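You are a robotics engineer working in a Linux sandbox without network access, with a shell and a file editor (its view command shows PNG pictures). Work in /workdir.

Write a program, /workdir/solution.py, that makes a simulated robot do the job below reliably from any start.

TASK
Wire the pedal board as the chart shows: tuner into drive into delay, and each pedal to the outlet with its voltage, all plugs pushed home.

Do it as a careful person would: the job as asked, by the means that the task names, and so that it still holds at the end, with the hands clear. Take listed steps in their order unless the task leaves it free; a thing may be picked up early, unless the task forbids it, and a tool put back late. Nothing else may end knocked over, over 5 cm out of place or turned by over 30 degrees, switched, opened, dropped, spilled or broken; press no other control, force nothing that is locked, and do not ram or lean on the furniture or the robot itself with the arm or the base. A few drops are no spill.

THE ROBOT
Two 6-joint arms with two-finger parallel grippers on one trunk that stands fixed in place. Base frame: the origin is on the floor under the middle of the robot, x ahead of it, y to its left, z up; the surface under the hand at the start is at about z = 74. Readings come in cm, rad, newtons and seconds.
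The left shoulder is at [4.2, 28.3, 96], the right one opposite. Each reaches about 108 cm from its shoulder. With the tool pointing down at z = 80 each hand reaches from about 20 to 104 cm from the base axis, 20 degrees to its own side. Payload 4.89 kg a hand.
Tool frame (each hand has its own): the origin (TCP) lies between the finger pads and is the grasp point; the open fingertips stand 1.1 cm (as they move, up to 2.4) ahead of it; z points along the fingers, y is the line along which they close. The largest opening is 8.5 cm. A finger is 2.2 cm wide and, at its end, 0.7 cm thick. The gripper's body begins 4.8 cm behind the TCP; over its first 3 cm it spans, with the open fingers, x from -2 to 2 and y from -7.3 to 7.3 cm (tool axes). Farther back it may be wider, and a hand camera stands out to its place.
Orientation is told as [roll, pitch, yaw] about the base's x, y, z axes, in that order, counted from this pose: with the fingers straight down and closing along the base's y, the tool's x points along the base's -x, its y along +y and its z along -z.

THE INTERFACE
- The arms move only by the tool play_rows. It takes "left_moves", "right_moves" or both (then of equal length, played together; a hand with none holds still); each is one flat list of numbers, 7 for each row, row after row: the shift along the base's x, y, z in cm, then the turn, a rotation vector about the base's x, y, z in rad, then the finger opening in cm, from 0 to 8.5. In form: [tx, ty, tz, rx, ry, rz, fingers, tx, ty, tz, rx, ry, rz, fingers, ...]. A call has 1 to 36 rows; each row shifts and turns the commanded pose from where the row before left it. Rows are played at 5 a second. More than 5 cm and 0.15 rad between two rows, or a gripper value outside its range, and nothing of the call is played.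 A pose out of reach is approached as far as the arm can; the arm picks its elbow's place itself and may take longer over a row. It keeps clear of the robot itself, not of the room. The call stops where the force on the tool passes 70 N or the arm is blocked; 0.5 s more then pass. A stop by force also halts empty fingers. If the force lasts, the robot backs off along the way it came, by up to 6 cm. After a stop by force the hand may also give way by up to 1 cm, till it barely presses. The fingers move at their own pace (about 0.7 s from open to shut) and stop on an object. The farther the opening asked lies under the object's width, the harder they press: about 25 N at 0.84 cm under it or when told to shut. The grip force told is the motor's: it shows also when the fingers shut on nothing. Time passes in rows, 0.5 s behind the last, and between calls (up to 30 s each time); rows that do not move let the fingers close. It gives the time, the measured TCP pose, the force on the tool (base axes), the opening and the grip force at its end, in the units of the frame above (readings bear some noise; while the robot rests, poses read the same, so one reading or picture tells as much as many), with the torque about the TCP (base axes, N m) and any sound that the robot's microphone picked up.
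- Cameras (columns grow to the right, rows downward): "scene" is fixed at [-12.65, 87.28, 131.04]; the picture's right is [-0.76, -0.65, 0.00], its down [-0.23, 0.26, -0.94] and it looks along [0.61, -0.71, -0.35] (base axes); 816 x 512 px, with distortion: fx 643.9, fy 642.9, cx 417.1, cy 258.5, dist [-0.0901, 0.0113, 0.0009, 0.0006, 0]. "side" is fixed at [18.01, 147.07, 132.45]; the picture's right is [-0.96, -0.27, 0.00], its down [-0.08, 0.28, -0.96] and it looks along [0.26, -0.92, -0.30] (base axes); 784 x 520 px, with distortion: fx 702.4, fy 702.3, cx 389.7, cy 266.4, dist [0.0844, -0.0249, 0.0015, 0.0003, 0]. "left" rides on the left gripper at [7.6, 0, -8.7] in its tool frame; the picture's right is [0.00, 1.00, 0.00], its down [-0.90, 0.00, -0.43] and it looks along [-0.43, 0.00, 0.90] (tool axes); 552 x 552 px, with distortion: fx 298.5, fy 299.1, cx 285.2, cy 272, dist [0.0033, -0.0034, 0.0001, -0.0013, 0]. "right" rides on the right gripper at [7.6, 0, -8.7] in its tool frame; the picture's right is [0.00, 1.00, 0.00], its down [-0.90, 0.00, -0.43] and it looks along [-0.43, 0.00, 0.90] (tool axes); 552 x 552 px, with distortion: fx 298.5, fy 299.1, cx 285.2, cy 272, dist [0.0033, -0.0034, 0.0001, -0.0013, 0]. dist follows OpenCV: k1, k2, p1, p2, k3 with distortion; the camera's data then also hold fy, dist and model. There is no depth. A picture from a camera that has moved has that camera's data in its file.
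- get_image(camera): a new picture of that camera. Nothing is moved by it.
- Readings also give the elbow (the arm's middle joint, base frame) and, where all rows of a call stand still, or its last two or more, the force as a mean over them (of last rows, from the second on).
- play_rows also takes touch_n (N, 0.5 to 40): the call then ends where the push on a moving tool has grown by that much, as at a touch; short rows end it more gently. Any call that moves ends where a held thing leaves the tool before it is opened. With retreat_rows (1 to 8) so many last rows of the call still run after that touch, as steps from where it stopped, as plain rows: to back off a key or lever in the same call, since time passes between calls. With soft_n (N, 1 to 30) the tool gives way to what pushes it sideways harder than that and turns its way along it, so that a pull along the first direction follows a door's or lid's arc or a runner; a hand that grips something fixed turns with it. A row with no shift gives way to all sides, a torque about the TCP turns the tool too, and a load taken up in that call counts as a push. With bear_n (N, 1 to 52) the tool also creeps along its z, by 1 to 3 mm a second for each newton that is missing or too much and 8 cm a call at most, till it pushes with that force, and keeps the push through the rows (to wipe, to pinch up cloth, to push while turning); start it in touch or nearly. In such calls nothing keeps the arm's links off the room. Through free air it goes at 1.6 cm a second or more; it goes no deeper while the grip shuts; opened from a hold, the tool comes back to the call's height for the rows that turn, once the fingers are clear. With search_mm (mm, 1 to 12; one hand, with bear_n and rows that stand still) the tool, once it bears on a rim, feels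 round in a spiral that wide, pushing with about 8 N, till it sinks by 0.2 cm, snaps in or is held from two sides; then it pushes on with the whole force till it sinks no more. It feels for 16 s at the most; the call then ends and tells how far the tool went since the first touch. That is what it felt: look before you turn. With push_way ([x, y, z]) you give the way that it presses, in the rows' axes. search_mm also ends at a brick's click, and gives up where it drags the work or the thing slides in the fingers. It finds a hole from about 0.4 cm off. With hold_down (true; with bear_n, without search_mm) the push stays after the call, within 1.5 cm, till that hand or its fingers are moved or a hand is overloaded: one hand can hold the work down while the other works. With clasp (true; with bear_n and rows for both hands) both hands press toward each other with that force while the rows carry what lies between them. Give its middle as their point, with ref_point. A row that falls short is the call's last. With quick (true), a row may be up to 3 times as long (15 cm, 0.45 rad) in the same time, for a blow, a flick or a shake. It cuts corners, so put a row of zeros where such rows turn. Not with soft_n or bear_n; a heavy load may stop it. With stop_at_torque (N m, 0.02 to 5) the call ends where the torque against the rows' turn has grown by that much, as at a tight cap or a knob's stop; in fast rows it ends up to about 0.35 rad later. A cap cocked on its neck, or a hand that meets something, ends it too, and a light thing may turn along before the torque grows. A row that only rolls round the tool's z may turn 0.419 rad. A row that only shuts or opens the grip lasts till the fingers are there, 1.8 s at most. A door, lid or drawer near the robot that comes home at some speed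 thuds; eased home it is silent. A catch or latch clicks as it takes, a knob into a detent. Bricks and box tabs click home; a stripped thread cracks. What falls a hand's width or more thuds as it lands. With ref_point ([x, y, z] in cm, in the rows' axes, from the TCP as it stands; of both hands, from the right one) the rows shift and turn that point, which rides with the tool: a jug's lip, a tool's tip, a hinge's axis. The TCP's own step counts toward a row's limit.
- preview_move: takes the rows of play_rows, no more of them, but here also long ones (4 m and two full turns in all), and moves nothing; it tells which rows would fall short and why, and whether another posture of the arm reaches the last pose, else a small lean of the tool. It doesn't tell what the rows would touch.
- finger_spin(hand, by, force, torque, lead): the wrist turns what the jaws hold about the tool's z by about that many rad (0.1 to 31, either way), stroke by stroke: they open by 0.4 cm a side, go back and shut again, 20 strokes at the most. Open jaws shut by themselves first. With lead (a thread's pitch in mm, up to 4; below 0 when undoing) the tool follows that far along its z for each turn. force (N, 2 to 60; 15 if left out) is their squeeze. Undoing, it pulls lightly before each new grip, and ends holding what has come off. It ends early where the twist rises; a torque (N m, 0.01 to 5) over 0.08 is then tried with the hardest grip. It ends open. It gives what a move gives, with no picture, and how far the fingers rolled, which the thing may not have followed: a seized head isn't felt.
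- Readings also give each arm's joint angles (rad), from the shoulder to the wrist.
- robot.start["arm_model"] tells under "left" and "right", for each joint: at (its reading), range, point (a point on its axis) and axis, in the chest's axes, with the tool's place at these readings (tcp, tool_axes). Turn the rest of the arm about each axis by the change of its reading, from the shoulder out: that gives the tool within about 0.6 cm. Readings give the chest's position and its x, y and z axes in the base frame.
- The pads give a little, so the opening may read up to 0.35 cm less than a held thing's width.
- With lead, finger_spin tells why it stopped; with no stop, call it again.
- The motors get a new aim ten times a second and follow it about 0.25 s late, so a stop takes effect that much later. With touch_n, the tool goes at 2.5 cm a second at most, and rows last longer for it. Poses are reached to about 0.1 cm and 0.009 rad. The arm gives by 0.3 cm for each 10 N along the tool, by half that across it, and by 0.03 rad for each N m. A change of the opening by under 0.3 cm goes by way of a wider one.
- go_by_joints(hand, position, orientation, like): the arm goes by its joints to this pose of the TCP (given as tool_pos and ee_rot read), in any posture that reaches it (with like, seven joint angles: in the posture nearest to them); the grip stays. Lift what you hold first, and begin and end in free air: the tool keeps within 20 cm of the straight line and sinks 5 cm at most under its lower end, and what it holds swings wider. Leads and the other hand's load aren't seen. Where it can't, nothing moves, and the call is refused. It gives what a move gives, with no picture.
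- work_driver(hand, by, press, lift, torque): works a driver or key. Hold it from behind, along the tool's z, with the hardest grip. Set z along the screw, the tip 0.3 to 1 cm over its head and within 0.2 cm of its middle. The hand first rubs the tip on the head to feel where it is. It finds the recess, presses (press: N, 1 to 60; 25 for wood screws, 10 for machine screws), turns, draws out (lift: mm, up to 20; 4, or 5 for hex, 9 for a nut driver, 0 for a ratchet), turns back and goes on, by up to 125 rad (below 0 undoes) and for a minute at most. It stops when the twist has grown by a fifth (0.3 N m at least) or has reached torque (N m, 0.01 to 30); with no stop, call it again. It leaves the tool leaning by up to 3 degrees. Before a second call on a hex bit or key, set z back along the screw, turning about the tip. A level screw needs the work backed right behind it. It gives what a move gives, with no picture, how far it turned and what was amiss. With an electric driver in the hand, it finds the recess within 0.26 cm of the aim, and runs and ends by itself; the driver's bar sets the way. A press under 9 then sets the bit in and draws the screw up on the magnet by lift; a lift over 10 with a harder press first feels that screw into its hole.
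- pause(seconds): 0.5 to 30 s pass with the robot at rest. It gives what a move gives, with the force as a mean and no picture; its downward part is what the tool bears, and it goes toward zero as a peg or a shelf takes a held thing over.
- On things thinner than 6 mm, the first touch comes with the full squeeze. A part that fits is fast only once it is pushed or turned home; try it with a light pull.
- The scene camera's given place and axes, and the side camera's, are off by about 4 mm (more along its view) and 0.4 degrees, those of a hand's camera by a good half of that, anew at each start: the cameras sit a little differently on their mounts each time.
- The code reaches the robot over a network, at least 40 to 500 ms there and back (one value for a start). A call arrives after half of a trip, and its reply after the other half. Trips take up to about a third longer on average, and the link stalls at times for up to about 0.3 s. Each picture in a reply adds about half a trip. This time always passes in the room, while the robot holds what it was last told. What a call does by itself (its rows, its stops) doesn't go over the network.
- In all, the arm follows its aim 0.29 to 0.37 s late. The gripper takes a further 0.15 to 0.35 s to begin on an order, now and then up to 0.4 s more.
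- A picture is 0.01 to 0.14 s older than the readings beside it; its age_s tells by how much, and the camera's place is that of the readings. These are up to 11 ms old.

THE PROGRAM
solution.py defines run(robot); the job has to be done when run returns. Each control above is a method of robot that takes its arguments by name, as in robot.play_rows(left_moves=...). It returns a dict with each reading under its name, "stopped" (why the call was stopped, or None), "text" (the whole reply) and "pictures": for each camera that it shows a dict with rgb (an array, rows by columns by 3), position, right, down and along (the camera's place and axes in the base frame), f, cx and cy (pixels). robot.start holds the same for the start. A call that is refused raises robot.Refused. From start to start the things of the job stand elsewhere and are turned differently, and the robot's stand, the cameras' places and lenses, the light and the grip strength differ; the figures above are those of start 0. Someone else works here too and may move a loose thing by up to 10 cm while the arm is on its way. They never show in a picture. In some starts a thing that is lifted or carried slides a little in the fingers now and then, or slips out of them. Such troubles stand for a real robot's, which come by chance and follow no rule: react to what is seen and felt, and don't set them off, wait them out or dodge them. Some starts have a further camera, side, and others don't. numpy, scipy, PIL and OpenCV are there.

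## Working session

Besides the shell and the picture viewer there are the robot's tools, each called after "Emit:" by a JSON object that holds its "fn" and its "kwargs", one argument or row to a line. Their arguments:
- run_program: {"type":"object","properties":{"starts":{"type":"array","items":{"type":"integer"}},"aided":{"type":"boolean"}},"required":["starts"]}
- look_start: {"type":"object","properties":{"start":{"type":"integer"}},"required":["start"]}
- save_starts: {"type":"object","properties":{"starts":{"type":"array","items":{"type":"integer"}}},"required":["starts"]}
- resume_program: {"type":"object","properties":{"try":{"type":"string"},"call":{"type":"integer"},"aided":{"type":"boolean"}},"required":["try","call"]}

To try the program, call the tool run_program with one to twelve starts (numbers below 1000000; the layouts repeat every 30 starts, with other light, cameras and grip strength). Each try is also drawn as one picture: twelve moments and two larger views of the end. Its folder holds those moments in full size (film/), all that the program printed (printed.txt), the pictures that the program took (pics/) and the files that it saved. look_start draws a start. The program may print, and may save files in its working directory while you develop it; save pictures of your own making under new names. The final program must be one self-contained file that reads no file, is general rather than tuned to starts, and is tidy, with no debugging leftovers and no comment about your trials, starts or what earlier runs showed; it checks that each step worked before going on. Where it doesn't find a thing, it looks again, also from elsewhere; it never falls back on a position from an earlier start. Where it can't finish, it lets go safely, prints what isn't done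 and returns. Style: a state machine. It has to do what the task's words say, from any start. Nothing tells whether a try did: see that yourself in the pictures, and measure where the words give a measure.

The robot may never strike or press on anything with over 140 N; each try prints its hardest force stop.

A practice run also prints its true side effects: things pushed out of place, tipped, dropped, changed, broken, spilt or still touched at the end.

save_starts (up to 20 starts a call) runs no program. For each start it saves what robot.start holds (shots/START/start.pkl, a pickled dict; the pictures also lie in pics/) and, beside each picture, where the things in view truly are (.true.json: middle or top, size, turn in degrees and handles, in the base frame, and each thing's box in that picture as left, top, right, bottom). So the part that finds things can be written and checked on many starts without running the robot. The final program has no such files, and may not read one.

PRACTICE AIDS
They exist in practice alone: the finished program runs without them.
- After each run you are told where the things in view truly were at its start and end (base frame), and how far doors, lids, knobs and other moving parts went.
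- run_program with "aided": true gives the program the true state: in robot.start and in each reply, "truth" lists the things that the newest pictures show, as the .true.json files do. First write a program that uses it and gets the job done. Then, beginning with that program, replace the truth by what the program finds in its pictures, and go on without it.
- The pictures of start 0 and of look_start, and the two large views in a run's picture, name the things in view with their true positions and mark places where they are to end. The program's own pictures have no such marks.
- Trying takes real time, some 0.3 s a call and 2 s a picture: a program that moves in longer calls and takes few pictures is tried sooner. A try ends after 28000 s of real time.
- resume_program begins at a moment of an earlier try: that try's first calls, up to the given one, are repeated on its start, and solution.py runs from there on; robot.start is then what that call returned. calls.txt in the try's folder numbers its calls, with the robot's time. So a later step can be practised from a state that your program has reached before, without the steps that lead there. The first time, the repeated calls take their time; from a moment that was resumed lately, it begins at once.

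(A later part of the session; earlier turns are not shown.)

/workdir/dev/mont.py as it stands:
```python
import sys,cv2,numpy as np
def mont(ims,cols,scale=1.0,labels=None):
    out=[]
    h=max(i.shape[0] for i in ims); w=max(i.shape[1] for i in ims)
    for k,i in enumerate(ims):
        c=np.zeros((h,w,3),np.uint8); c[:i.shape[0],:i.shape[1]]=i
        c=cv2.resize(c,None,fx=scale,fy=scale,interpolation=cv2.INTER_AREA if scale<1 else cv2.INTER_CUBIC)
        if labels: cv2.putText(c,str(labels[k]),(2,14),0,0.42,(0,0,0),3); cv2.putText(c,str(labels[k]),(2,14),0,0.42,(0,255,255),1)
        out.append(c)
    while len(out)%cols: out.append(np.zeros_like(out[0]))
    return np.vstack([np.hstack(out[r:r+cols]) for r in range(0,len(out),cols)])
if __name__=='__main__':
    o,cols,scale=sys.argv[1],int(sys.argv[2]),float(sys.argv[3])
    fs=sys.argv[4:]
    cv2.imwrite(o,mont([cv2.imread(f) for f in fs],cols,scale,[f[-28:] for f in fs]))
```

```bash
cd /workdir && cat dev/parts/b_seat.py dev/parts/c_arms.py; cat dev/x_dev.py dev/x_sab.py; cat dev/tr.sh
```

```text
# ---------------------------------------------------------------------------------------------
# Plugs in the fingers and in the sockets
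# ---------------------------------------------------------------------------------------------

def outline(shape):
    """A plug's front and rear edge as seen from behind and above: their points and normals."""
    def rim(along, radius, angles, normal):
        points = np.column_stack([np.full(len(angles), along), radius * np.sin(angles), radius * np.cos(angles)])
        return points, np.tile(normal, (len(angles), 1))

    spread = np.linspace(-0.8, 0.8, 7)
    if shape is BARREL:
        return (rim(0.0, shape.radius, spread, [0.7, 0, 0.7]),
                rim(0.06 - shape.body, shape.radius, np.array([-2.1, -1.95, 1.95, 2.1]), [-0.9, 0, -0.4]))
    dome = np.column_stack([0.64 * np.cos(spread), np.sin(spread), 0.77 * np.cos(spread)])
    return (([shape.pin - shape.pin_radius, 0, 0] + shape.pin_radius * dome, dome),
            rim(0.15 - shape.body, shape.boot_radius, spread, [0.9, 0, 0.4]))


def find_edge(view, front, yaw, edge, span):
    """How far ahead of its expected place an edge of a plug shows, within `span`; and its contrast."""
    points, normals = edge
    warm = np.log(cv2.GaussianBlur(view.rgb[..., :2].mean(axis=2).astype(np.float32), (0, 0), 0.8) + 20)
    shifts = lattice(np.arange(*span, 0.03), [-0.06, 0.0, 0.06], [0.0])
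    inner, outer = (view.sample(front + (shifts[:, None] + points + side * normals) @ turn(yaw).as_matrix().T,
                                warm, cv2.INTER_LINEAR) for side in (-0.13, 0.01))
    contrast = np.mean(outer - inner, axis=1)
    best = np.argmax(contrast / (1 + 0.6 * np.abs(shifts[:, 0])))
    return shifts[best, 0], contrast[best]


def find_slip(view, front, yaw, shape):
    """How far a held plug sits ahead of its expected place, and by how much its two ends differ in that."""
    shifts = [find_edge(view, front, yaw, edge, (-1.5, 1.5))[0] for edge in outline(shape)]
    return np.mean(shifts), np.ptp(shifts)


def find_gap(view, board, name, colour):
    """How far the plug in a socket stands out from home, or None if no plug shows there."""
    shape = SHAPES[colour]
    shift, contrast = find_edge(view, board.socket(name), board.yaw, outline(shape)[1], (-shape.pin, 0.3))
    grid = Grid(board.socket(name), board.yaw, (-9, -1), (-3, 3), 0.08)
    rgb = view.sample(grid.points)
    shade = shades_of(rgb, np.percentile(rgb.reshape(-1, 3), 70, axis=0))[colour]
    mark = np.array([[*(board.socket(name) + (shift + shape.mark) * heading(board.yaw))[:2], board.yaw]])
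    present = grid.read(shade, laid_out(patch((-0.6, 0.1), (0.0, 0.25)), mark)).mean() > 0.4
    return -shift if present and contrast > 0.1 else None


# ---------------------------------------------------------------------------------------------
# The arms
# ---------------------------------------------------------------------------------------------

@dataclass
class Pose:
    position: np.ndarray
    yaw: float = 0.0
    pitch: float = 0.0

    def shifted(self, shift):
        return Pose(self.position + shift, self.yaw, self.pitch)

    def at_height(self, z):
        return self.shifted((z - self.position[2]) * UP)


class Arms:
    """Moves the hands through poses, and keeps track of what they were last told."""

    def __init__(self, robot):
        self.robot, self.reading = robot, robot.start
        self.mounts = {hand: View.given_mount(robot.start["pictures"][hand], self.position(hand))
                       for hand in HANDS}
        self.openings = {hand: min(self.width(hand), OPEN) for hand in HANDS}
        self.aims = {hand: self.pose(hand) for hand in HANDS}
        self.told_turns = {hand: self.rotation(hand) for hand in HANDS}
        self.astray = set()                     # hands that were stopped short of their aim
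        self.snapped = self.popped = False      # the sounds of a plug going home and coming out
        chest = np.array(robot.start["chest position"])
        axes = np.array(robot.start["chest axes"])
        self.bases = {hand: chest + robot.start["arm_model"][hand]["point"][0] @ axes for hand in HANDS}

    def position(self, hand):
        return np.array(self.reading[hand + "_tool_pos"], float)

    def rotation(self, hand):
        return Rotation.from_euler("xyz", self.reading[hand + "_ee_rot"])

    def pose(self, hand):
        _, pitch, yaw = self.reading[hand + "_ee_rot"]
        return Pose(self.position(hand), yaw, pitch)

    def width(self, hand):
        return self.reading[hand + "_gripper_width"]

    def force(self, hand):
        return np.array(self.reading.get(hand + "_mean force", self.reading[hand + "_force"]), float)

    def slack(self, hand, pose):
        """How much farther than `pose` the arm could stretch; below 0 it is out of reach."""
        tool = turn(pose.yaw, pose.pitch).apply(UP)
        wrist = pose.position + (WRIST_HEIGHT - WRIST_REACH) * tool - self.bases[hand]
        radial = np.sqrt(max(wrist[0] ** 2 + wrist[1] ** 2 - WRIST_OFFSET ** 2, 1.0))
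        return ARM_LENGTH - np.hypot(radial - WRIST_REACH, wrist[2] + WRIST_REACH)

    def look(self, hand):
        reply = self.listen(self.robot.get_image(camera=hand))
        return View(reply["pictures"][hand], self.position(hand), self.mounts[hand])

    def listen(self, reply):
        self.snapped |= "snap" in str(reply.get("heard"))
        self.popped |= "pop" in str(reply.get("heard"))
        return reply

    def move(self, paths, openings=None, step=4.5, rest=0, **options):
        """Take each hand in `paths` through its list of poses. True unless the move was stopped."""
        self.openings.update(openings or {})
        tracks = {hand: self.track(self.aims[hand], path, step) for hand, path in paths.items()}
        count = max(len(track) for track in tracks.values()) + rest
        tracks = {hand: track + track[-1:] * (count - len(track)) for hand, track in tracks.items()}
        for first in range(0, count, 36):
            parts = {hand: track[first:first + 36] for hand, track in tracks.items()}
            rows = {hand + "_moves": self.rows(hand, part) for hand, part in parts.items()}
            self.reading = self.listen(self.robot.play_rows(**rows, **options))
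            stopped = self.reading["stopped"] is not None
            for hand, part in parts.items():
                self.take_note(hand, part[-1], stopped)
            if stopped:
                return False
        return True

    def grip(self, hand, opening):
        self.move({hand: [self.aims[hand]]}, {hand: opening})
        return self.width(hand)

    @staticmethod
    def track(start, path, step):
        """Poses along a path, one for each row."""
        track = []
        for goal in path:
            shift, yaw, pitch = goal.position - start.position, goal.yaw - start.yaw, goal.pitch - start.pitch
            count = int(max(1, np.ceil(np.linalg.norm(shift) / step), np.ceil(np.hypot(yaw, pitch) / 0.13)))
            track += [Pose(start.position + part * shift, start.yaw + part * yaw, start.pitch + part * pitch)
                      for part in np.arange(1, count + 1) / count]
            start = goal
        return track

    def rows(self, hand, track):
        """The flat list of shifts, turns and openings that takes a hand along a track."""
        rows, position, rotation = [], self.aims[hand].position, self.told_turns[hand]
        for pose in track:
            twist = (turn(pose.yaw, pose.pitch) * rotation.inv()).as_rotvec()
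            twist *= min(1.0, 0.149 / max(np.linalg.norm(twist), 1e-9))
            rows += [*(pose.position - position), *twist, self.openings[hand]]
            position, rotation = pose.position, Rotation.from_rotvec(twist) * rotation
        return [float(value) for value in rows]

    def take_note(self, hand, goal, stopped):
        """Update the commanded pose: it is the goal, unless the hand shows that it is not."""
        miss = self.position(hand) - goal.position
        free = np.linalg.norm(self.force(hand)) < 2.5
        if stopped or (free and (hand in self.astray or np.linalg.norm(miss) > 0.5)):
            self.astray = self.astray | {hand} if stopped else self.astray - {hand}
            pose = self.pose(hand)
            if abs(pose.yaw - goal.yaw) > np.pi and abs(pose.yaw) > 2.5:
                pose.yaw = goal.yaw + wrap(pose.yaw - goal.yaw)
            self.aims[hand], self.told_turns[hand] = pose, self.rotation(hand)
            return
        self.aims[hand], self.told_turns[hand] = goal, turn(goal.yaw, goal.pitch)
        if free:
            self.aims[hand] = goal.shifted(0.25 * miss)
            twist = (self.rotation(hand) * self.told_turns[hand].inv()).as_rotvec()
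            self.told_turns[hand] = Rotation.from_rotvec(0.25 * twist) * self.told_turns[hand]


# ---- development wrapper ----
class Spy:
    def __init__(s,r): s.r=r; s.start=r.start; s.log=[]; s.Refused=r.Refused; s.state=''; s.t=0; s.out=open('trace.txt','w')
    def play_rows(s,**k):
        o=s.r.play_rows(**k); s.t=o['time_s']; s.log.append(dict({a:b for a,b in o.items() if a!='pictures'},state=s.state,args=k))
        hs=[h for h in HANDS if h+'_moves' in k]
        s.out.write(f"   {len(s.log)} "+' | '.join(f"{h[0]} {o[h+'_tool_pos']} {o[h+'_ee_rot'][2]:.2f} F{o.get(h+'_mean force',o[h+'_force'])} w{o[h+'_gripper_width']}" for h in hs)+f" {o.get('heard','')} {o['stopped'] or ''}\n"); s.out.flush()
        return o
    def get_image(s,**k):
        o=s.r.get_image(**k); s.n=getattr(s,'n',0)+1; c=k['camera']; pic=dict(o['pictures'][c]); pic['png']=cv2.imencode('.png',pic.pop('rgb'))[1]
        s.log.append(dict(o,pictures={c:pic},camera=c,state=s.state)); s.out.write(f"   {len(s.log)} pic {c} #{s.n} {o.get('heard','')}\n"); return o
def run(robot):
    import pickle,traceback
    robot=Spy(robot)
    if 'before' in globals(): before(robot)
    W=Wiring(robot); seq=[]
    if "sabotage" in globals(): sabotage(W,robot)
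    def spied(name):
        f=getattr(W,name)
        def g():
            robot.state=name; c=W.choice
            info=f"{c.socket} {c.plug.colour} {np.round(c.plug.front[:2],1)} yaw {c.plug.yaw:.2f} sc {c.plug.score:.2f} sure {c.sure:.1f}" if c and name not in('choose','check','finish','unplug') else ''
            if name=='carry' and c.partner and c.plug.colour=='black': info+=f' land {np.round(c.partner.front[:2],1)}'
            if name=='insert': info+=f" seat {W.slip:.2f} drop {W.drop:.2f}"
            robot.out.write(f"{name} t={robot.t} {info}\n"); seq.append(name); return f()
        g.__name__=name; setattr(W,name,g)
    for n in 'find_board find_sockets measure_sockets choose inspect pluck uncover tow grasp lay_out put_back unplug carry insert release verify press regrip set_down check finish'.split(): spied(n)
    if 'after' in globals(): after(W,robot)
    import builtins; P=builtins.print
    globals()['print']=lambda *a: (robot.out.write('## '+' '.join(map(str,a))+'\n'), None if str(a[0]).endswith(': home') else P(*a))
    try: W.run()
    except Exception: P(traceback.format_exc()[-900:])
    finally:
        P(robot.t,dict(Counter(n for n in seq if n in('pluck','uncover','tow','lay_out','put_back','unplug','verify','press','regrip','set_down'))))
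        pickle.dump(robot.log,open('log.pkl','wb'))
        if W.board: pickle.dump((W.board.middle,W.board.yaw,W.arms.mounts),open('cal.pkl','wb'))
        robot.out.close()
def sabotage(W,robot):
    rng=np.random.default_rng(int(abs(robot.start['right_tool_pos'][0])*100))
    jack=['tilt','tiltblind','half','deaf','tiltblind','steal']; rng.shuffle(jack)
    black=['drophang','unplug','deaf','tiltblind','half','tug']; rng.shuffle(black)
    names=[n for l in CHART for n in l[1:]]
    plan=dict(zip(names,jack[:4]+black)); A=W.arms; G=globals(); fs=find_slip
    def take(m,s=None):
        for s in ([s] if s else [W.choice.socket]):
            if plan.get(s)==m: plan[s]=None; robot.out.write(f'## SAB {m} {s}\n'); return True
    mf,rel,low,cho,con,grip=W.push_home,W.release,W.lower,W.choose,W.convey,A.grip
    def make_fast():
        if take('half'):
            A.move({W.hand:[W.at_socket(W.choice.plug.shape.pin*0.62+0.05)]},step=0.35,rest=2,touch_n=5); return True
        if take('deaf'):
            L=A.listen; A.listen=lambda r:r; r=mf(); A.listen=L; return r
        return mf()
    def release():
        if take('steal'): W.withdraw(); A.move({W.hand:[A.aims[W.hand].shifted([-3,0,0])]},step=1); A.snapped=False
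        if take('tug'): W.tugged.add(W.choice.socket)
        return rel()
    def lower(pose,opening,height):
        r=low(pose,opening,height)
        if robot.state=='grasp' and (W.choice.plug.shape is JACK or W.seated()):
            blind=take('tiltblind')
            if blind or take('tilt'):
                a=A.aims[W.hand]; p=rng.choice([0.28,0.28,-0.25]); robot.out.write(f'## pitch {p}\n')
                A.move({W.hand:[Pose(a.position+0.2*UP+np.sin(p)*1.7*heading(a.yaw),a.yaw,p)]},step=0.3,rest=1)
                def g(h,o):
                    A.grip=grip; w=grip(h,o); A.move({h:[Pose(A.aims[h].position+2*UP,a.yaw,p),Pose(a.position+4*UP,a.yaw,0)]},step=1)
                    real=A.position; A.position=lambda hh:(setattr(A,'position',real),real(hh)-3.8*UP)[1]; return w
                A.grip=g
                if blind:
                    def once(*a): G['find_slip']=fs; robot.out.write(f'## hidden {np.round(fs(*a),2)}\n'); return 0.0,0.0
                    G['find_slip']=once
        return r
    def choose():
        lead=W.next_lead()
        if lead and lead[0]=='black' and len(W.empty(lead))==1 and (take('unplug',lead[1]) or take('unplug',lead[2])): W.tows[W.empty(lead)[0]]=MAX_TOWS
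        return cho()
    def convey(path):
        if robot.state=='lay_out' and (take('drophang',W.lead[1]) or take('drophang',W.lead[2])):
            con(path[:2]); A.grip(W.hand,2.2); A.grip(W.hand,0); return False
        return con(path)
    W.push_home,W.release,W.lower,W.choose,W.convey=make_fast,release,lower,choose,convey
#!/bin/bash
# compact trace: states with picture numbers
awk '/^   /{ if($2=="pic") printf " %s", $4; else if($0~/stopped/) printf " STOP"; if($0~/snap/) printf " snap"; else if ($0~/thud|click|crack/) printf " SOUND"; next} /^carry.*land/{printf " | carry%s",substr($0,index($0," land")); next} /^(carry|release|grasp|lay_out|pluck|regrip|set_down|put_back)/{printf " | %s",$1; next} /^(insert)/{printf " | insert%s",substr($0,index($0," seat")); next} /^(uncover|tow)/{printf " | %s",$1; next} /^inspect/{$2="";printf " | %s",$0; next} /^choose/{printf "\n%s",$0; next} {printf " | %s",$0}END{print ""}' /workdir/runs/$1/trace.txt | sed 's/seat \[0. 0. 0.\] //'
```

```bash
cd /workdir && sed -n 383,402p dev/parts/d_job.py; dev/tr.sh 021_126 | cut -c1-260 | head -50; ls runs | tail -15; cat /tmp/ed.py | head -20; cat dev/t28.py
```

```text
            self.arms.move({hand: [self.park(hand)] for hand in HANDS}, dict.fromkeys(HANDS, OPEN))
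        missing = [name for lead in CHART for name in self.empty(lead)]
        print("Not done: no plug is home in " + ", ".join(missing) + "." if missing else "All ten plugs are home.")

    # Choosing ----------------------------------------------------------------------------------

    def next_lead(self):
        """The first lead that isn't done; None if there is none, or if that one was given up."""
        lead = next((lead for lead in CHART if self.empty(lead)), None)
        return lead if self.tries[lead] < MAX_TRIES else None

    def empty(self, lead):
        return [name for name in lead[1:] if name not in self.filled]

    def seated(self):
        """The socket of the present lead that holds its plug, if any."""
        return next((name for name in self.lead[1:] if name in self.filled), None)

    def reopen(self, socket):
        """No longer count the plug in a socket as home, and choose it."""
020_start34
020_start36
020_start39
021_start120
021_start121
021_start122
021_start123
021_start124
021_start125
021_start126
021_start127
021_start128
021_start129
021_start130
021_start131
import re
def sub(path,old,new):
    s=open(path).read(); assert s.count(old)==1,(s.count(old),old); open(path,'w').write(s.replace(old,new))
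J='/workdir/dev/parts/d_job.py'; S='/workdir/dev/parts/b_seat.py'
s=open(S).read(); a=s.index('def find_held'); b=s.index('def find_gap')
open(S,'w').write(s[:a]+'''def find_slip(view, front, yaw, shape):
    """How far a held plug sits ahead of its expected place, and by how much its two ends differ in that."""
    shifts = [find_edge(view, front, yaw, edge, (-1.5, 1.5))[0] for edge in outline(shape)]
    return np.mean(shifts), np.ptp(shifts)


'''+s[b:])
sub(J,'''SNAG_FORCE = 7.0          # a pull that ends a move with a plug in the fingers
# Laying a hanging power lead down: the hand's distance from the other plug's place, its height and its pitch.
LAYING = ((-4, 51, -0.8), (-4, 43, -0.8), (10, 38, -0.6), (22, 28, -0.4), (34.5, CARRY_HEIGHT, 0.0))
''','''SNAG_FORCE = 7.0          # a pull that ends a move with a plug in the fingers
HOLDING_FORCE = 4.5       # a pull that a socket withstands once its plug is well in
SLIP = 0.35               # a plug that sits farther off its place in the fingers is gripped anew
AIM_OFFSETS = (0.0, 0.0, 0.25, -0.25)       # how much higher the tip is aimed with each new grip
# Laying a hanging power lead down: the hand's distance from the other plug's place, its height and its pitch.
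import sys; sys.path.insert(0,'/workdir/dev')
from lib import *
import re
from multiprocessing import Pool
def one(r):
    L=open(f'/workdir/runs/{r}/trace.txt').read().split('\n'); out=[]; V=None
    for i,l in enumerate(L):
        if l.startswith(('uncover','tow')) and ' pic ' in L[i-1]:
            if V is None: V,b=runviews(r)
            k=int(re.search(r'#(\d+)',L[i-1]).group(1)); v=V[k-1]
            if v['state']!='inspect': continue
            col=re.search(r'(red|blue|black)',l).group(1); xy=np.array(re.search(r'\[(.*?)\]',l).group(1).split(),float); yaw=float(re.search(r'yaw (\S+)',l).group(1))
            filled=[x[3:].split(':')[0] for x in L[:i] if x.startswith('## ') and x.strip().endswith(': home')]
            out.append(dict(run=r,k=k,col=col,xy=xy,yaw=yaw,kind='uncover' if l.startswith('uncover') and not L[i+1].startswith('tow') else 'tow',view=v['view'],board=b,filled=filled,socket=' '.join(l.split()[2:4])))
    return out
runs=[os.path.basename(p) for p in sorted(glob.glob('/workdir/runs/0[012][0-9]_*')) if int(os.path.basename(p)[:3])>=8 and os.path.exists(p+'/cal.pkl') and os.path.basename(p)[:3] not in('015','016','018')]
with Pool(6) as P: R=sum(P.map(one,runs),[])
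pickle.dump(R,open('/tmp/hemmed.pkl','wb'))
print(Counter((x['kind'],x['col']=='black') for x in R))
ims=[]
for x in R:
    if x['kind']=='uncover':
        i=x['view'].rgb[40:330,160:410].copy(); cv2.putText(i,f"{x['run'][:3]}_{x['run'][9:]} #{x['k']} {x['col']}",(2,284),0,0.55,(0,160,0),2); ims.append(i)
sheet(ims,8,'/workdir/dev/m1.png',0.95)awk: fatal: cannot open file `/workdir/runs/021_126/trace.txt' for reading: No such file or directory
```

```bash
cd /workdir && dev/tr.sh 021_start126 | cut -c1-260 | head -50; cat dev/pics.py; cat dev/lib.py
```

```text
 | find_board t=0  #1 #2 | find_sockets t=2.0  #3 | measure_sockets t=5.6  #4 #5 #6 #7 #8 #9 #10 #11
choose t=34.2  #12 | inspect  tuner out red [59.9 3.3] yaw -0.03 sc 0.93 sure 1.0 #13 | grasp | carry #14 | regrip | set_down
choose t=70.4  #15 | inspect  tuner out red [62.5 8.1] yaw 0.03 sc 0.89 sure 1.0 #16 | grasp | carry #17 | insert seat -0.06 drop 1.76 snap | release | ## tuner out: home
choose t=104.1  #18 | inspect  drive in red [59.5 -6.9] yaw -0.44 sc 0.88 sure 4.8 #19 | grasp | carry #20 | insert seat -0.12 drop 1.79 snap | release | ## drive in: home
choose t=140.8  #21 | inspect  delay in blue [ 57.2 -27.1] yaw -0.36 sc 0.98 sure 1.0 #22 | grasp | carry #23 | insert seat -0.04 drop 1.77 STOP | regrip | set_down | put_back
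choose t=174.7  #24 | inspect  drive out blue [ 61.3 -17.2] yaw -0.14 sc 0.86 sure 1.0 #25 | grasp | carry #26 | regrip | set_down
choose t=209.7  #27 | inspect  drive out blue [62.8 -4.6] yaw 0.27 sc 0.86 sure 1.0 #28 | grasp | carry #29 | insert seat -0.10 drop 1.77 snap | release | ## drive out: home
choose t=242.7  #30 | inspect  delay in blue [ 66.1 -24.9] yaw -0.54 sc 0.79 sure 3.4 #31 | uncover #32
choose t=271.9  #33 | inspect  delay in blue [ 64.4 -23.4] yaw -0.91 sc 0.83 sure 4.6 #34 | uncover #35
choose t=301.9  #36 | inspect  delay in blue [ 63.8 -21.6] yaw -0.95 sc 0.82 sure 4.4 #37 | tow #38 STOP STOP
choose t=332.1  #39 | inspect  delay in blue [ 66.6 -32.8] yaw -0.98 sc 0.80 sure 4.4 #40 | uncover #41
choose t=362.0  #42 | inspect  delay in blue [ 64.1 -28.7] yaw -1.24 sc 0.82 sure 4.4 #43 | grasp STOP
choose t=380.0  #44 | inspect  delay in blue [ 64.2 -28.6] yaw -1.24 sc 0.84 sure 4.5 #45 | tow #46 STOP
choose t=411.2  #47 | inspect  delay in blue [ 54.7 -23.1] yaw -1.03 sc 0.99 sure 4.8 #48 | uncover #49
choose t=446.6  #50 | inspect  delay in blue [ 54.7 -23.2] yaw -1.15 sc 0.98 sure 4.8 #51 | grasp STOP
choose t=464.9  #52 | inspect  delay in blue [ 54.7 -23.2] yaw -1.16 sc 0.99 sure 4.9 #53 | tow #54 STOP
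choose t=487.8  #55 | inspect  delay in blue [ 54.6 -23.2] yaw -1.16 sc 0.99 sure 4.8 #56 | uncover #57
choose t=522.3  #58 | inspect  delay in blue [ 54.7 -23.3] yaw -1.42 sc 0.92 sure 4.8 #59 | grasp STOP
choose t=540.5  #60 | inspect  delay in blue [ 54.8 -23.3] yaw -1.40 sc 0.94 sure 4.8 #61 | tow #62
choose t=571.0  #63 | inspect  delay in blue [ 46.5 -21.5] yaw -1.50 sc 0.94 sure 4.8 #64 | uncover #65
choose t=604.9  #66 | inspect  delay in blue [ 47.1 -20.2] yaw -1.80 sc 0.90 sure 4.8 #67 | grasp STOP
choose t=623.5  #68 | inspect  delay in blue [ 47.1 -20.4] yaw -1.78 sc 0.89 sure 4.8 #69 | tow #70
choose t=655.6  #71 | inspect  delay in blue [ 58.8 -16.4] yaw -1.30 sc 0.86 sure 4.1 #72 | uncover | tow #73
choose t=690.0  #74 | inspect  delay in blue [ 46.9 -24.4] yaw -1.69 sc 0.96 sure 4.8 #75 | grasp STOP
choose t=709.0  #76 | inspect  delay in blue [ 46.8 -24.4] yaw -1.71 sc 0.96 sure 4.8 #77 | tow #78 STOP
choose t=741.0  #79 | inspect  delay in blue [ 58.6 -29.2] yaw -1.46 sc 0.92 sure 4.8 #80 | uncover #81
choose t=774.9  #82 | inspect  delay in blue [ 58.5 -29.2] yaw -1.46 sc 0.90 sure 4.7 #83 | grasp STOP
choose t=793.0  #84 | inspect  delay in blue [ 58.5 -29.2] yaw -1.46 sc 0.92 sure 4.7 #85 | tow #86 STOP
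choose t=825.4  | check t=825.4  #87 #88 | verify t=832.2 drive out blue [71.4 -4.2] yaw 0.00 sc 0.00 sure 1.0 #89
choose t=834.2  | check t=834.2  #90 | finish t=836.0  | ## Not done: no plug is home in drive out, delay in, drive 18V, supply 18V, supply 12V, delay 12V, tuner 9V, supply 9V.
# usage: pics.py run cols scale k1 k2 ...   (picture numbers as in trace.txt)
import sys; sys.path.insert(0,'/workdir/dev')
from lib import *
V,b=runviews(sys.argv[1]); ims=[]
for k in sys.argv[4:]:
    v=V[int(k)-1]; i=v['view'].rgb.copy(); cv2.putText(i,f"#{k} {v['state']} {v['hand']}",(5,545),0,0.7,(0,255,0),2); ims.append(i)
sheet(ims,int(sys.argv[2]),'/workdir/dev/m1.png',float(sys.argv[3]))
import sys,glob,os,pickle,numpy as np,cv2
sys.path.insert(0,'/workdir/dev')
from mont import mont
src=''.join(open(f).read() for f in sorted(glob.glob('/workdir/dev/parts/[a-w]_*.py')))
open('/tmp/S.py','w').write(src); sys.path.insert(0,'/tmp')
from S import *
def tplugs(truth):
    out=[];lead=None;k=-1
    for t in truth:
        if 'lead' in t['name']: lead=t;k+=1
        elif 'plug' in t['name']:
            col='black' if 'power' in t['name'] else (lead['name'].split()[0] if lead else '?')
            if col not in SHAPES or (col=='black')!=('power' in t['name']): col='red' if 'jack' in t['name'] else 'black'
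            c=np.array(t['centre']); yaw=np.radians(t['yaw']+90); sh=SHAPES[col]; half=(sh.pin-sh.tail)/2
            if lead and 'corners' in lead:
                ends=np.array(lead['corners'])[[0,-1]]
                d=lambda y: np.min(np.linalg.norm(ends[:,:2]-(c-half*heading(y))[:2],axis=1))
                if d(yaw+np.pi)<d(yaw): yaw=wrap(yaw+np.pi)
            out.append(dict(lead=k,col=col,c=c,front=c+(half-sh.pin)*heading(yaw),yaw=wrap(yaw),tilt=t['tilt']))
    return out
def logviews(run):
    """list of dict(n,hand,view,reading,truth)"""
    L=pickle.load(open(f'/workdir/runs/{run}/log.pkl','rb')); out=[];last=None;m={}
    for i,e in enumerate(L):
        if 'camera' not in e: last=e; continue
        h=e['camera']; p=e['pictures'][h]; tool=np.array(last[h+'_tool_pos'])
        m.setdefault(h,View.given_mount(p,tool))
        out.append(dict(n=i+1,hand=h,view=View(p,tool,m[h]),reading=last,truth=e.get('truth')))
    return out,m
def calibrated(run):
    f=f'/tmp/cal_{run}.pkl'
    V,m=logviews(run)
    if os.path.exists(f): mid,yaw,m2=pickle.load(open(f,'rb')); b=Board(mid,yaw)
    else:
        b=spot_board([v['view'] for v in V[:2]]); b=match_sockets(V[2]['view'],b)
        b,m2,good=calibrate([(v['hand'],v['view']) for v in V[2:10]],b,m)
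        pickle.dump((b.middle,b.yaw,m2),open(f,'wb'))
    for v in V: v['view']=v['view'].remounted(m2[v['hand']])
    return V,b
def runviews(run):
    """calibrated views of a dev-build run: list of dict(n (call no.), k (picture no.), hand, view, state), board"""
    L=pickle.load(open(f'/workdir/runs/{run}/log.pkl','rb')); mid,yaw,m=pickle.load(open(f'/workdir/runs/{run}/cal.pkl','rb'))
    out=[];last=None
    for i,e in enumerate(L):
        if 'camera' not in e: last=e; continue
        h=e['camera']; p=dict(e['pictures'][h]); p['rgb']=cv2.imdecode(p['png'],1)
        out.append(dict(n=i+1,k=len(out)+1,hand=h,view=View(p,np.array(last[h+'_tool_pos']),m[h]),state=e['state'],reading=last))
    return out,Board(mid,yaw)
def sheet(imgs,cols,path,scale=1.0):
    imgs=[cv2.resize(np.ascontiguousarray(i),None,fx=scale,fy=scale,interpolation=cv2.INTER_AREA) for i in imgs]
    h=max(i.shape[0] for i in imgs); w=max(i.shape[1] for i in imgs); rows=-(-len(imgs)//cols)
    S=np.zeros((rows*h,cols*w,3),np.uint8)
    for k,i in enumerate(imgs): S[k//cols*h:k//cols*h+i.shape[0],k%cols*w:k%cols*w+i.shape[1]]=i
    cv2.imwrite(path,S[...,::-1])
```

```bash
cd /workdir && python3 dev/pics.py 021_start126 4 0.72 22 24 30 31 37 48 63 75 && echo ok
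```

```text
ok
```

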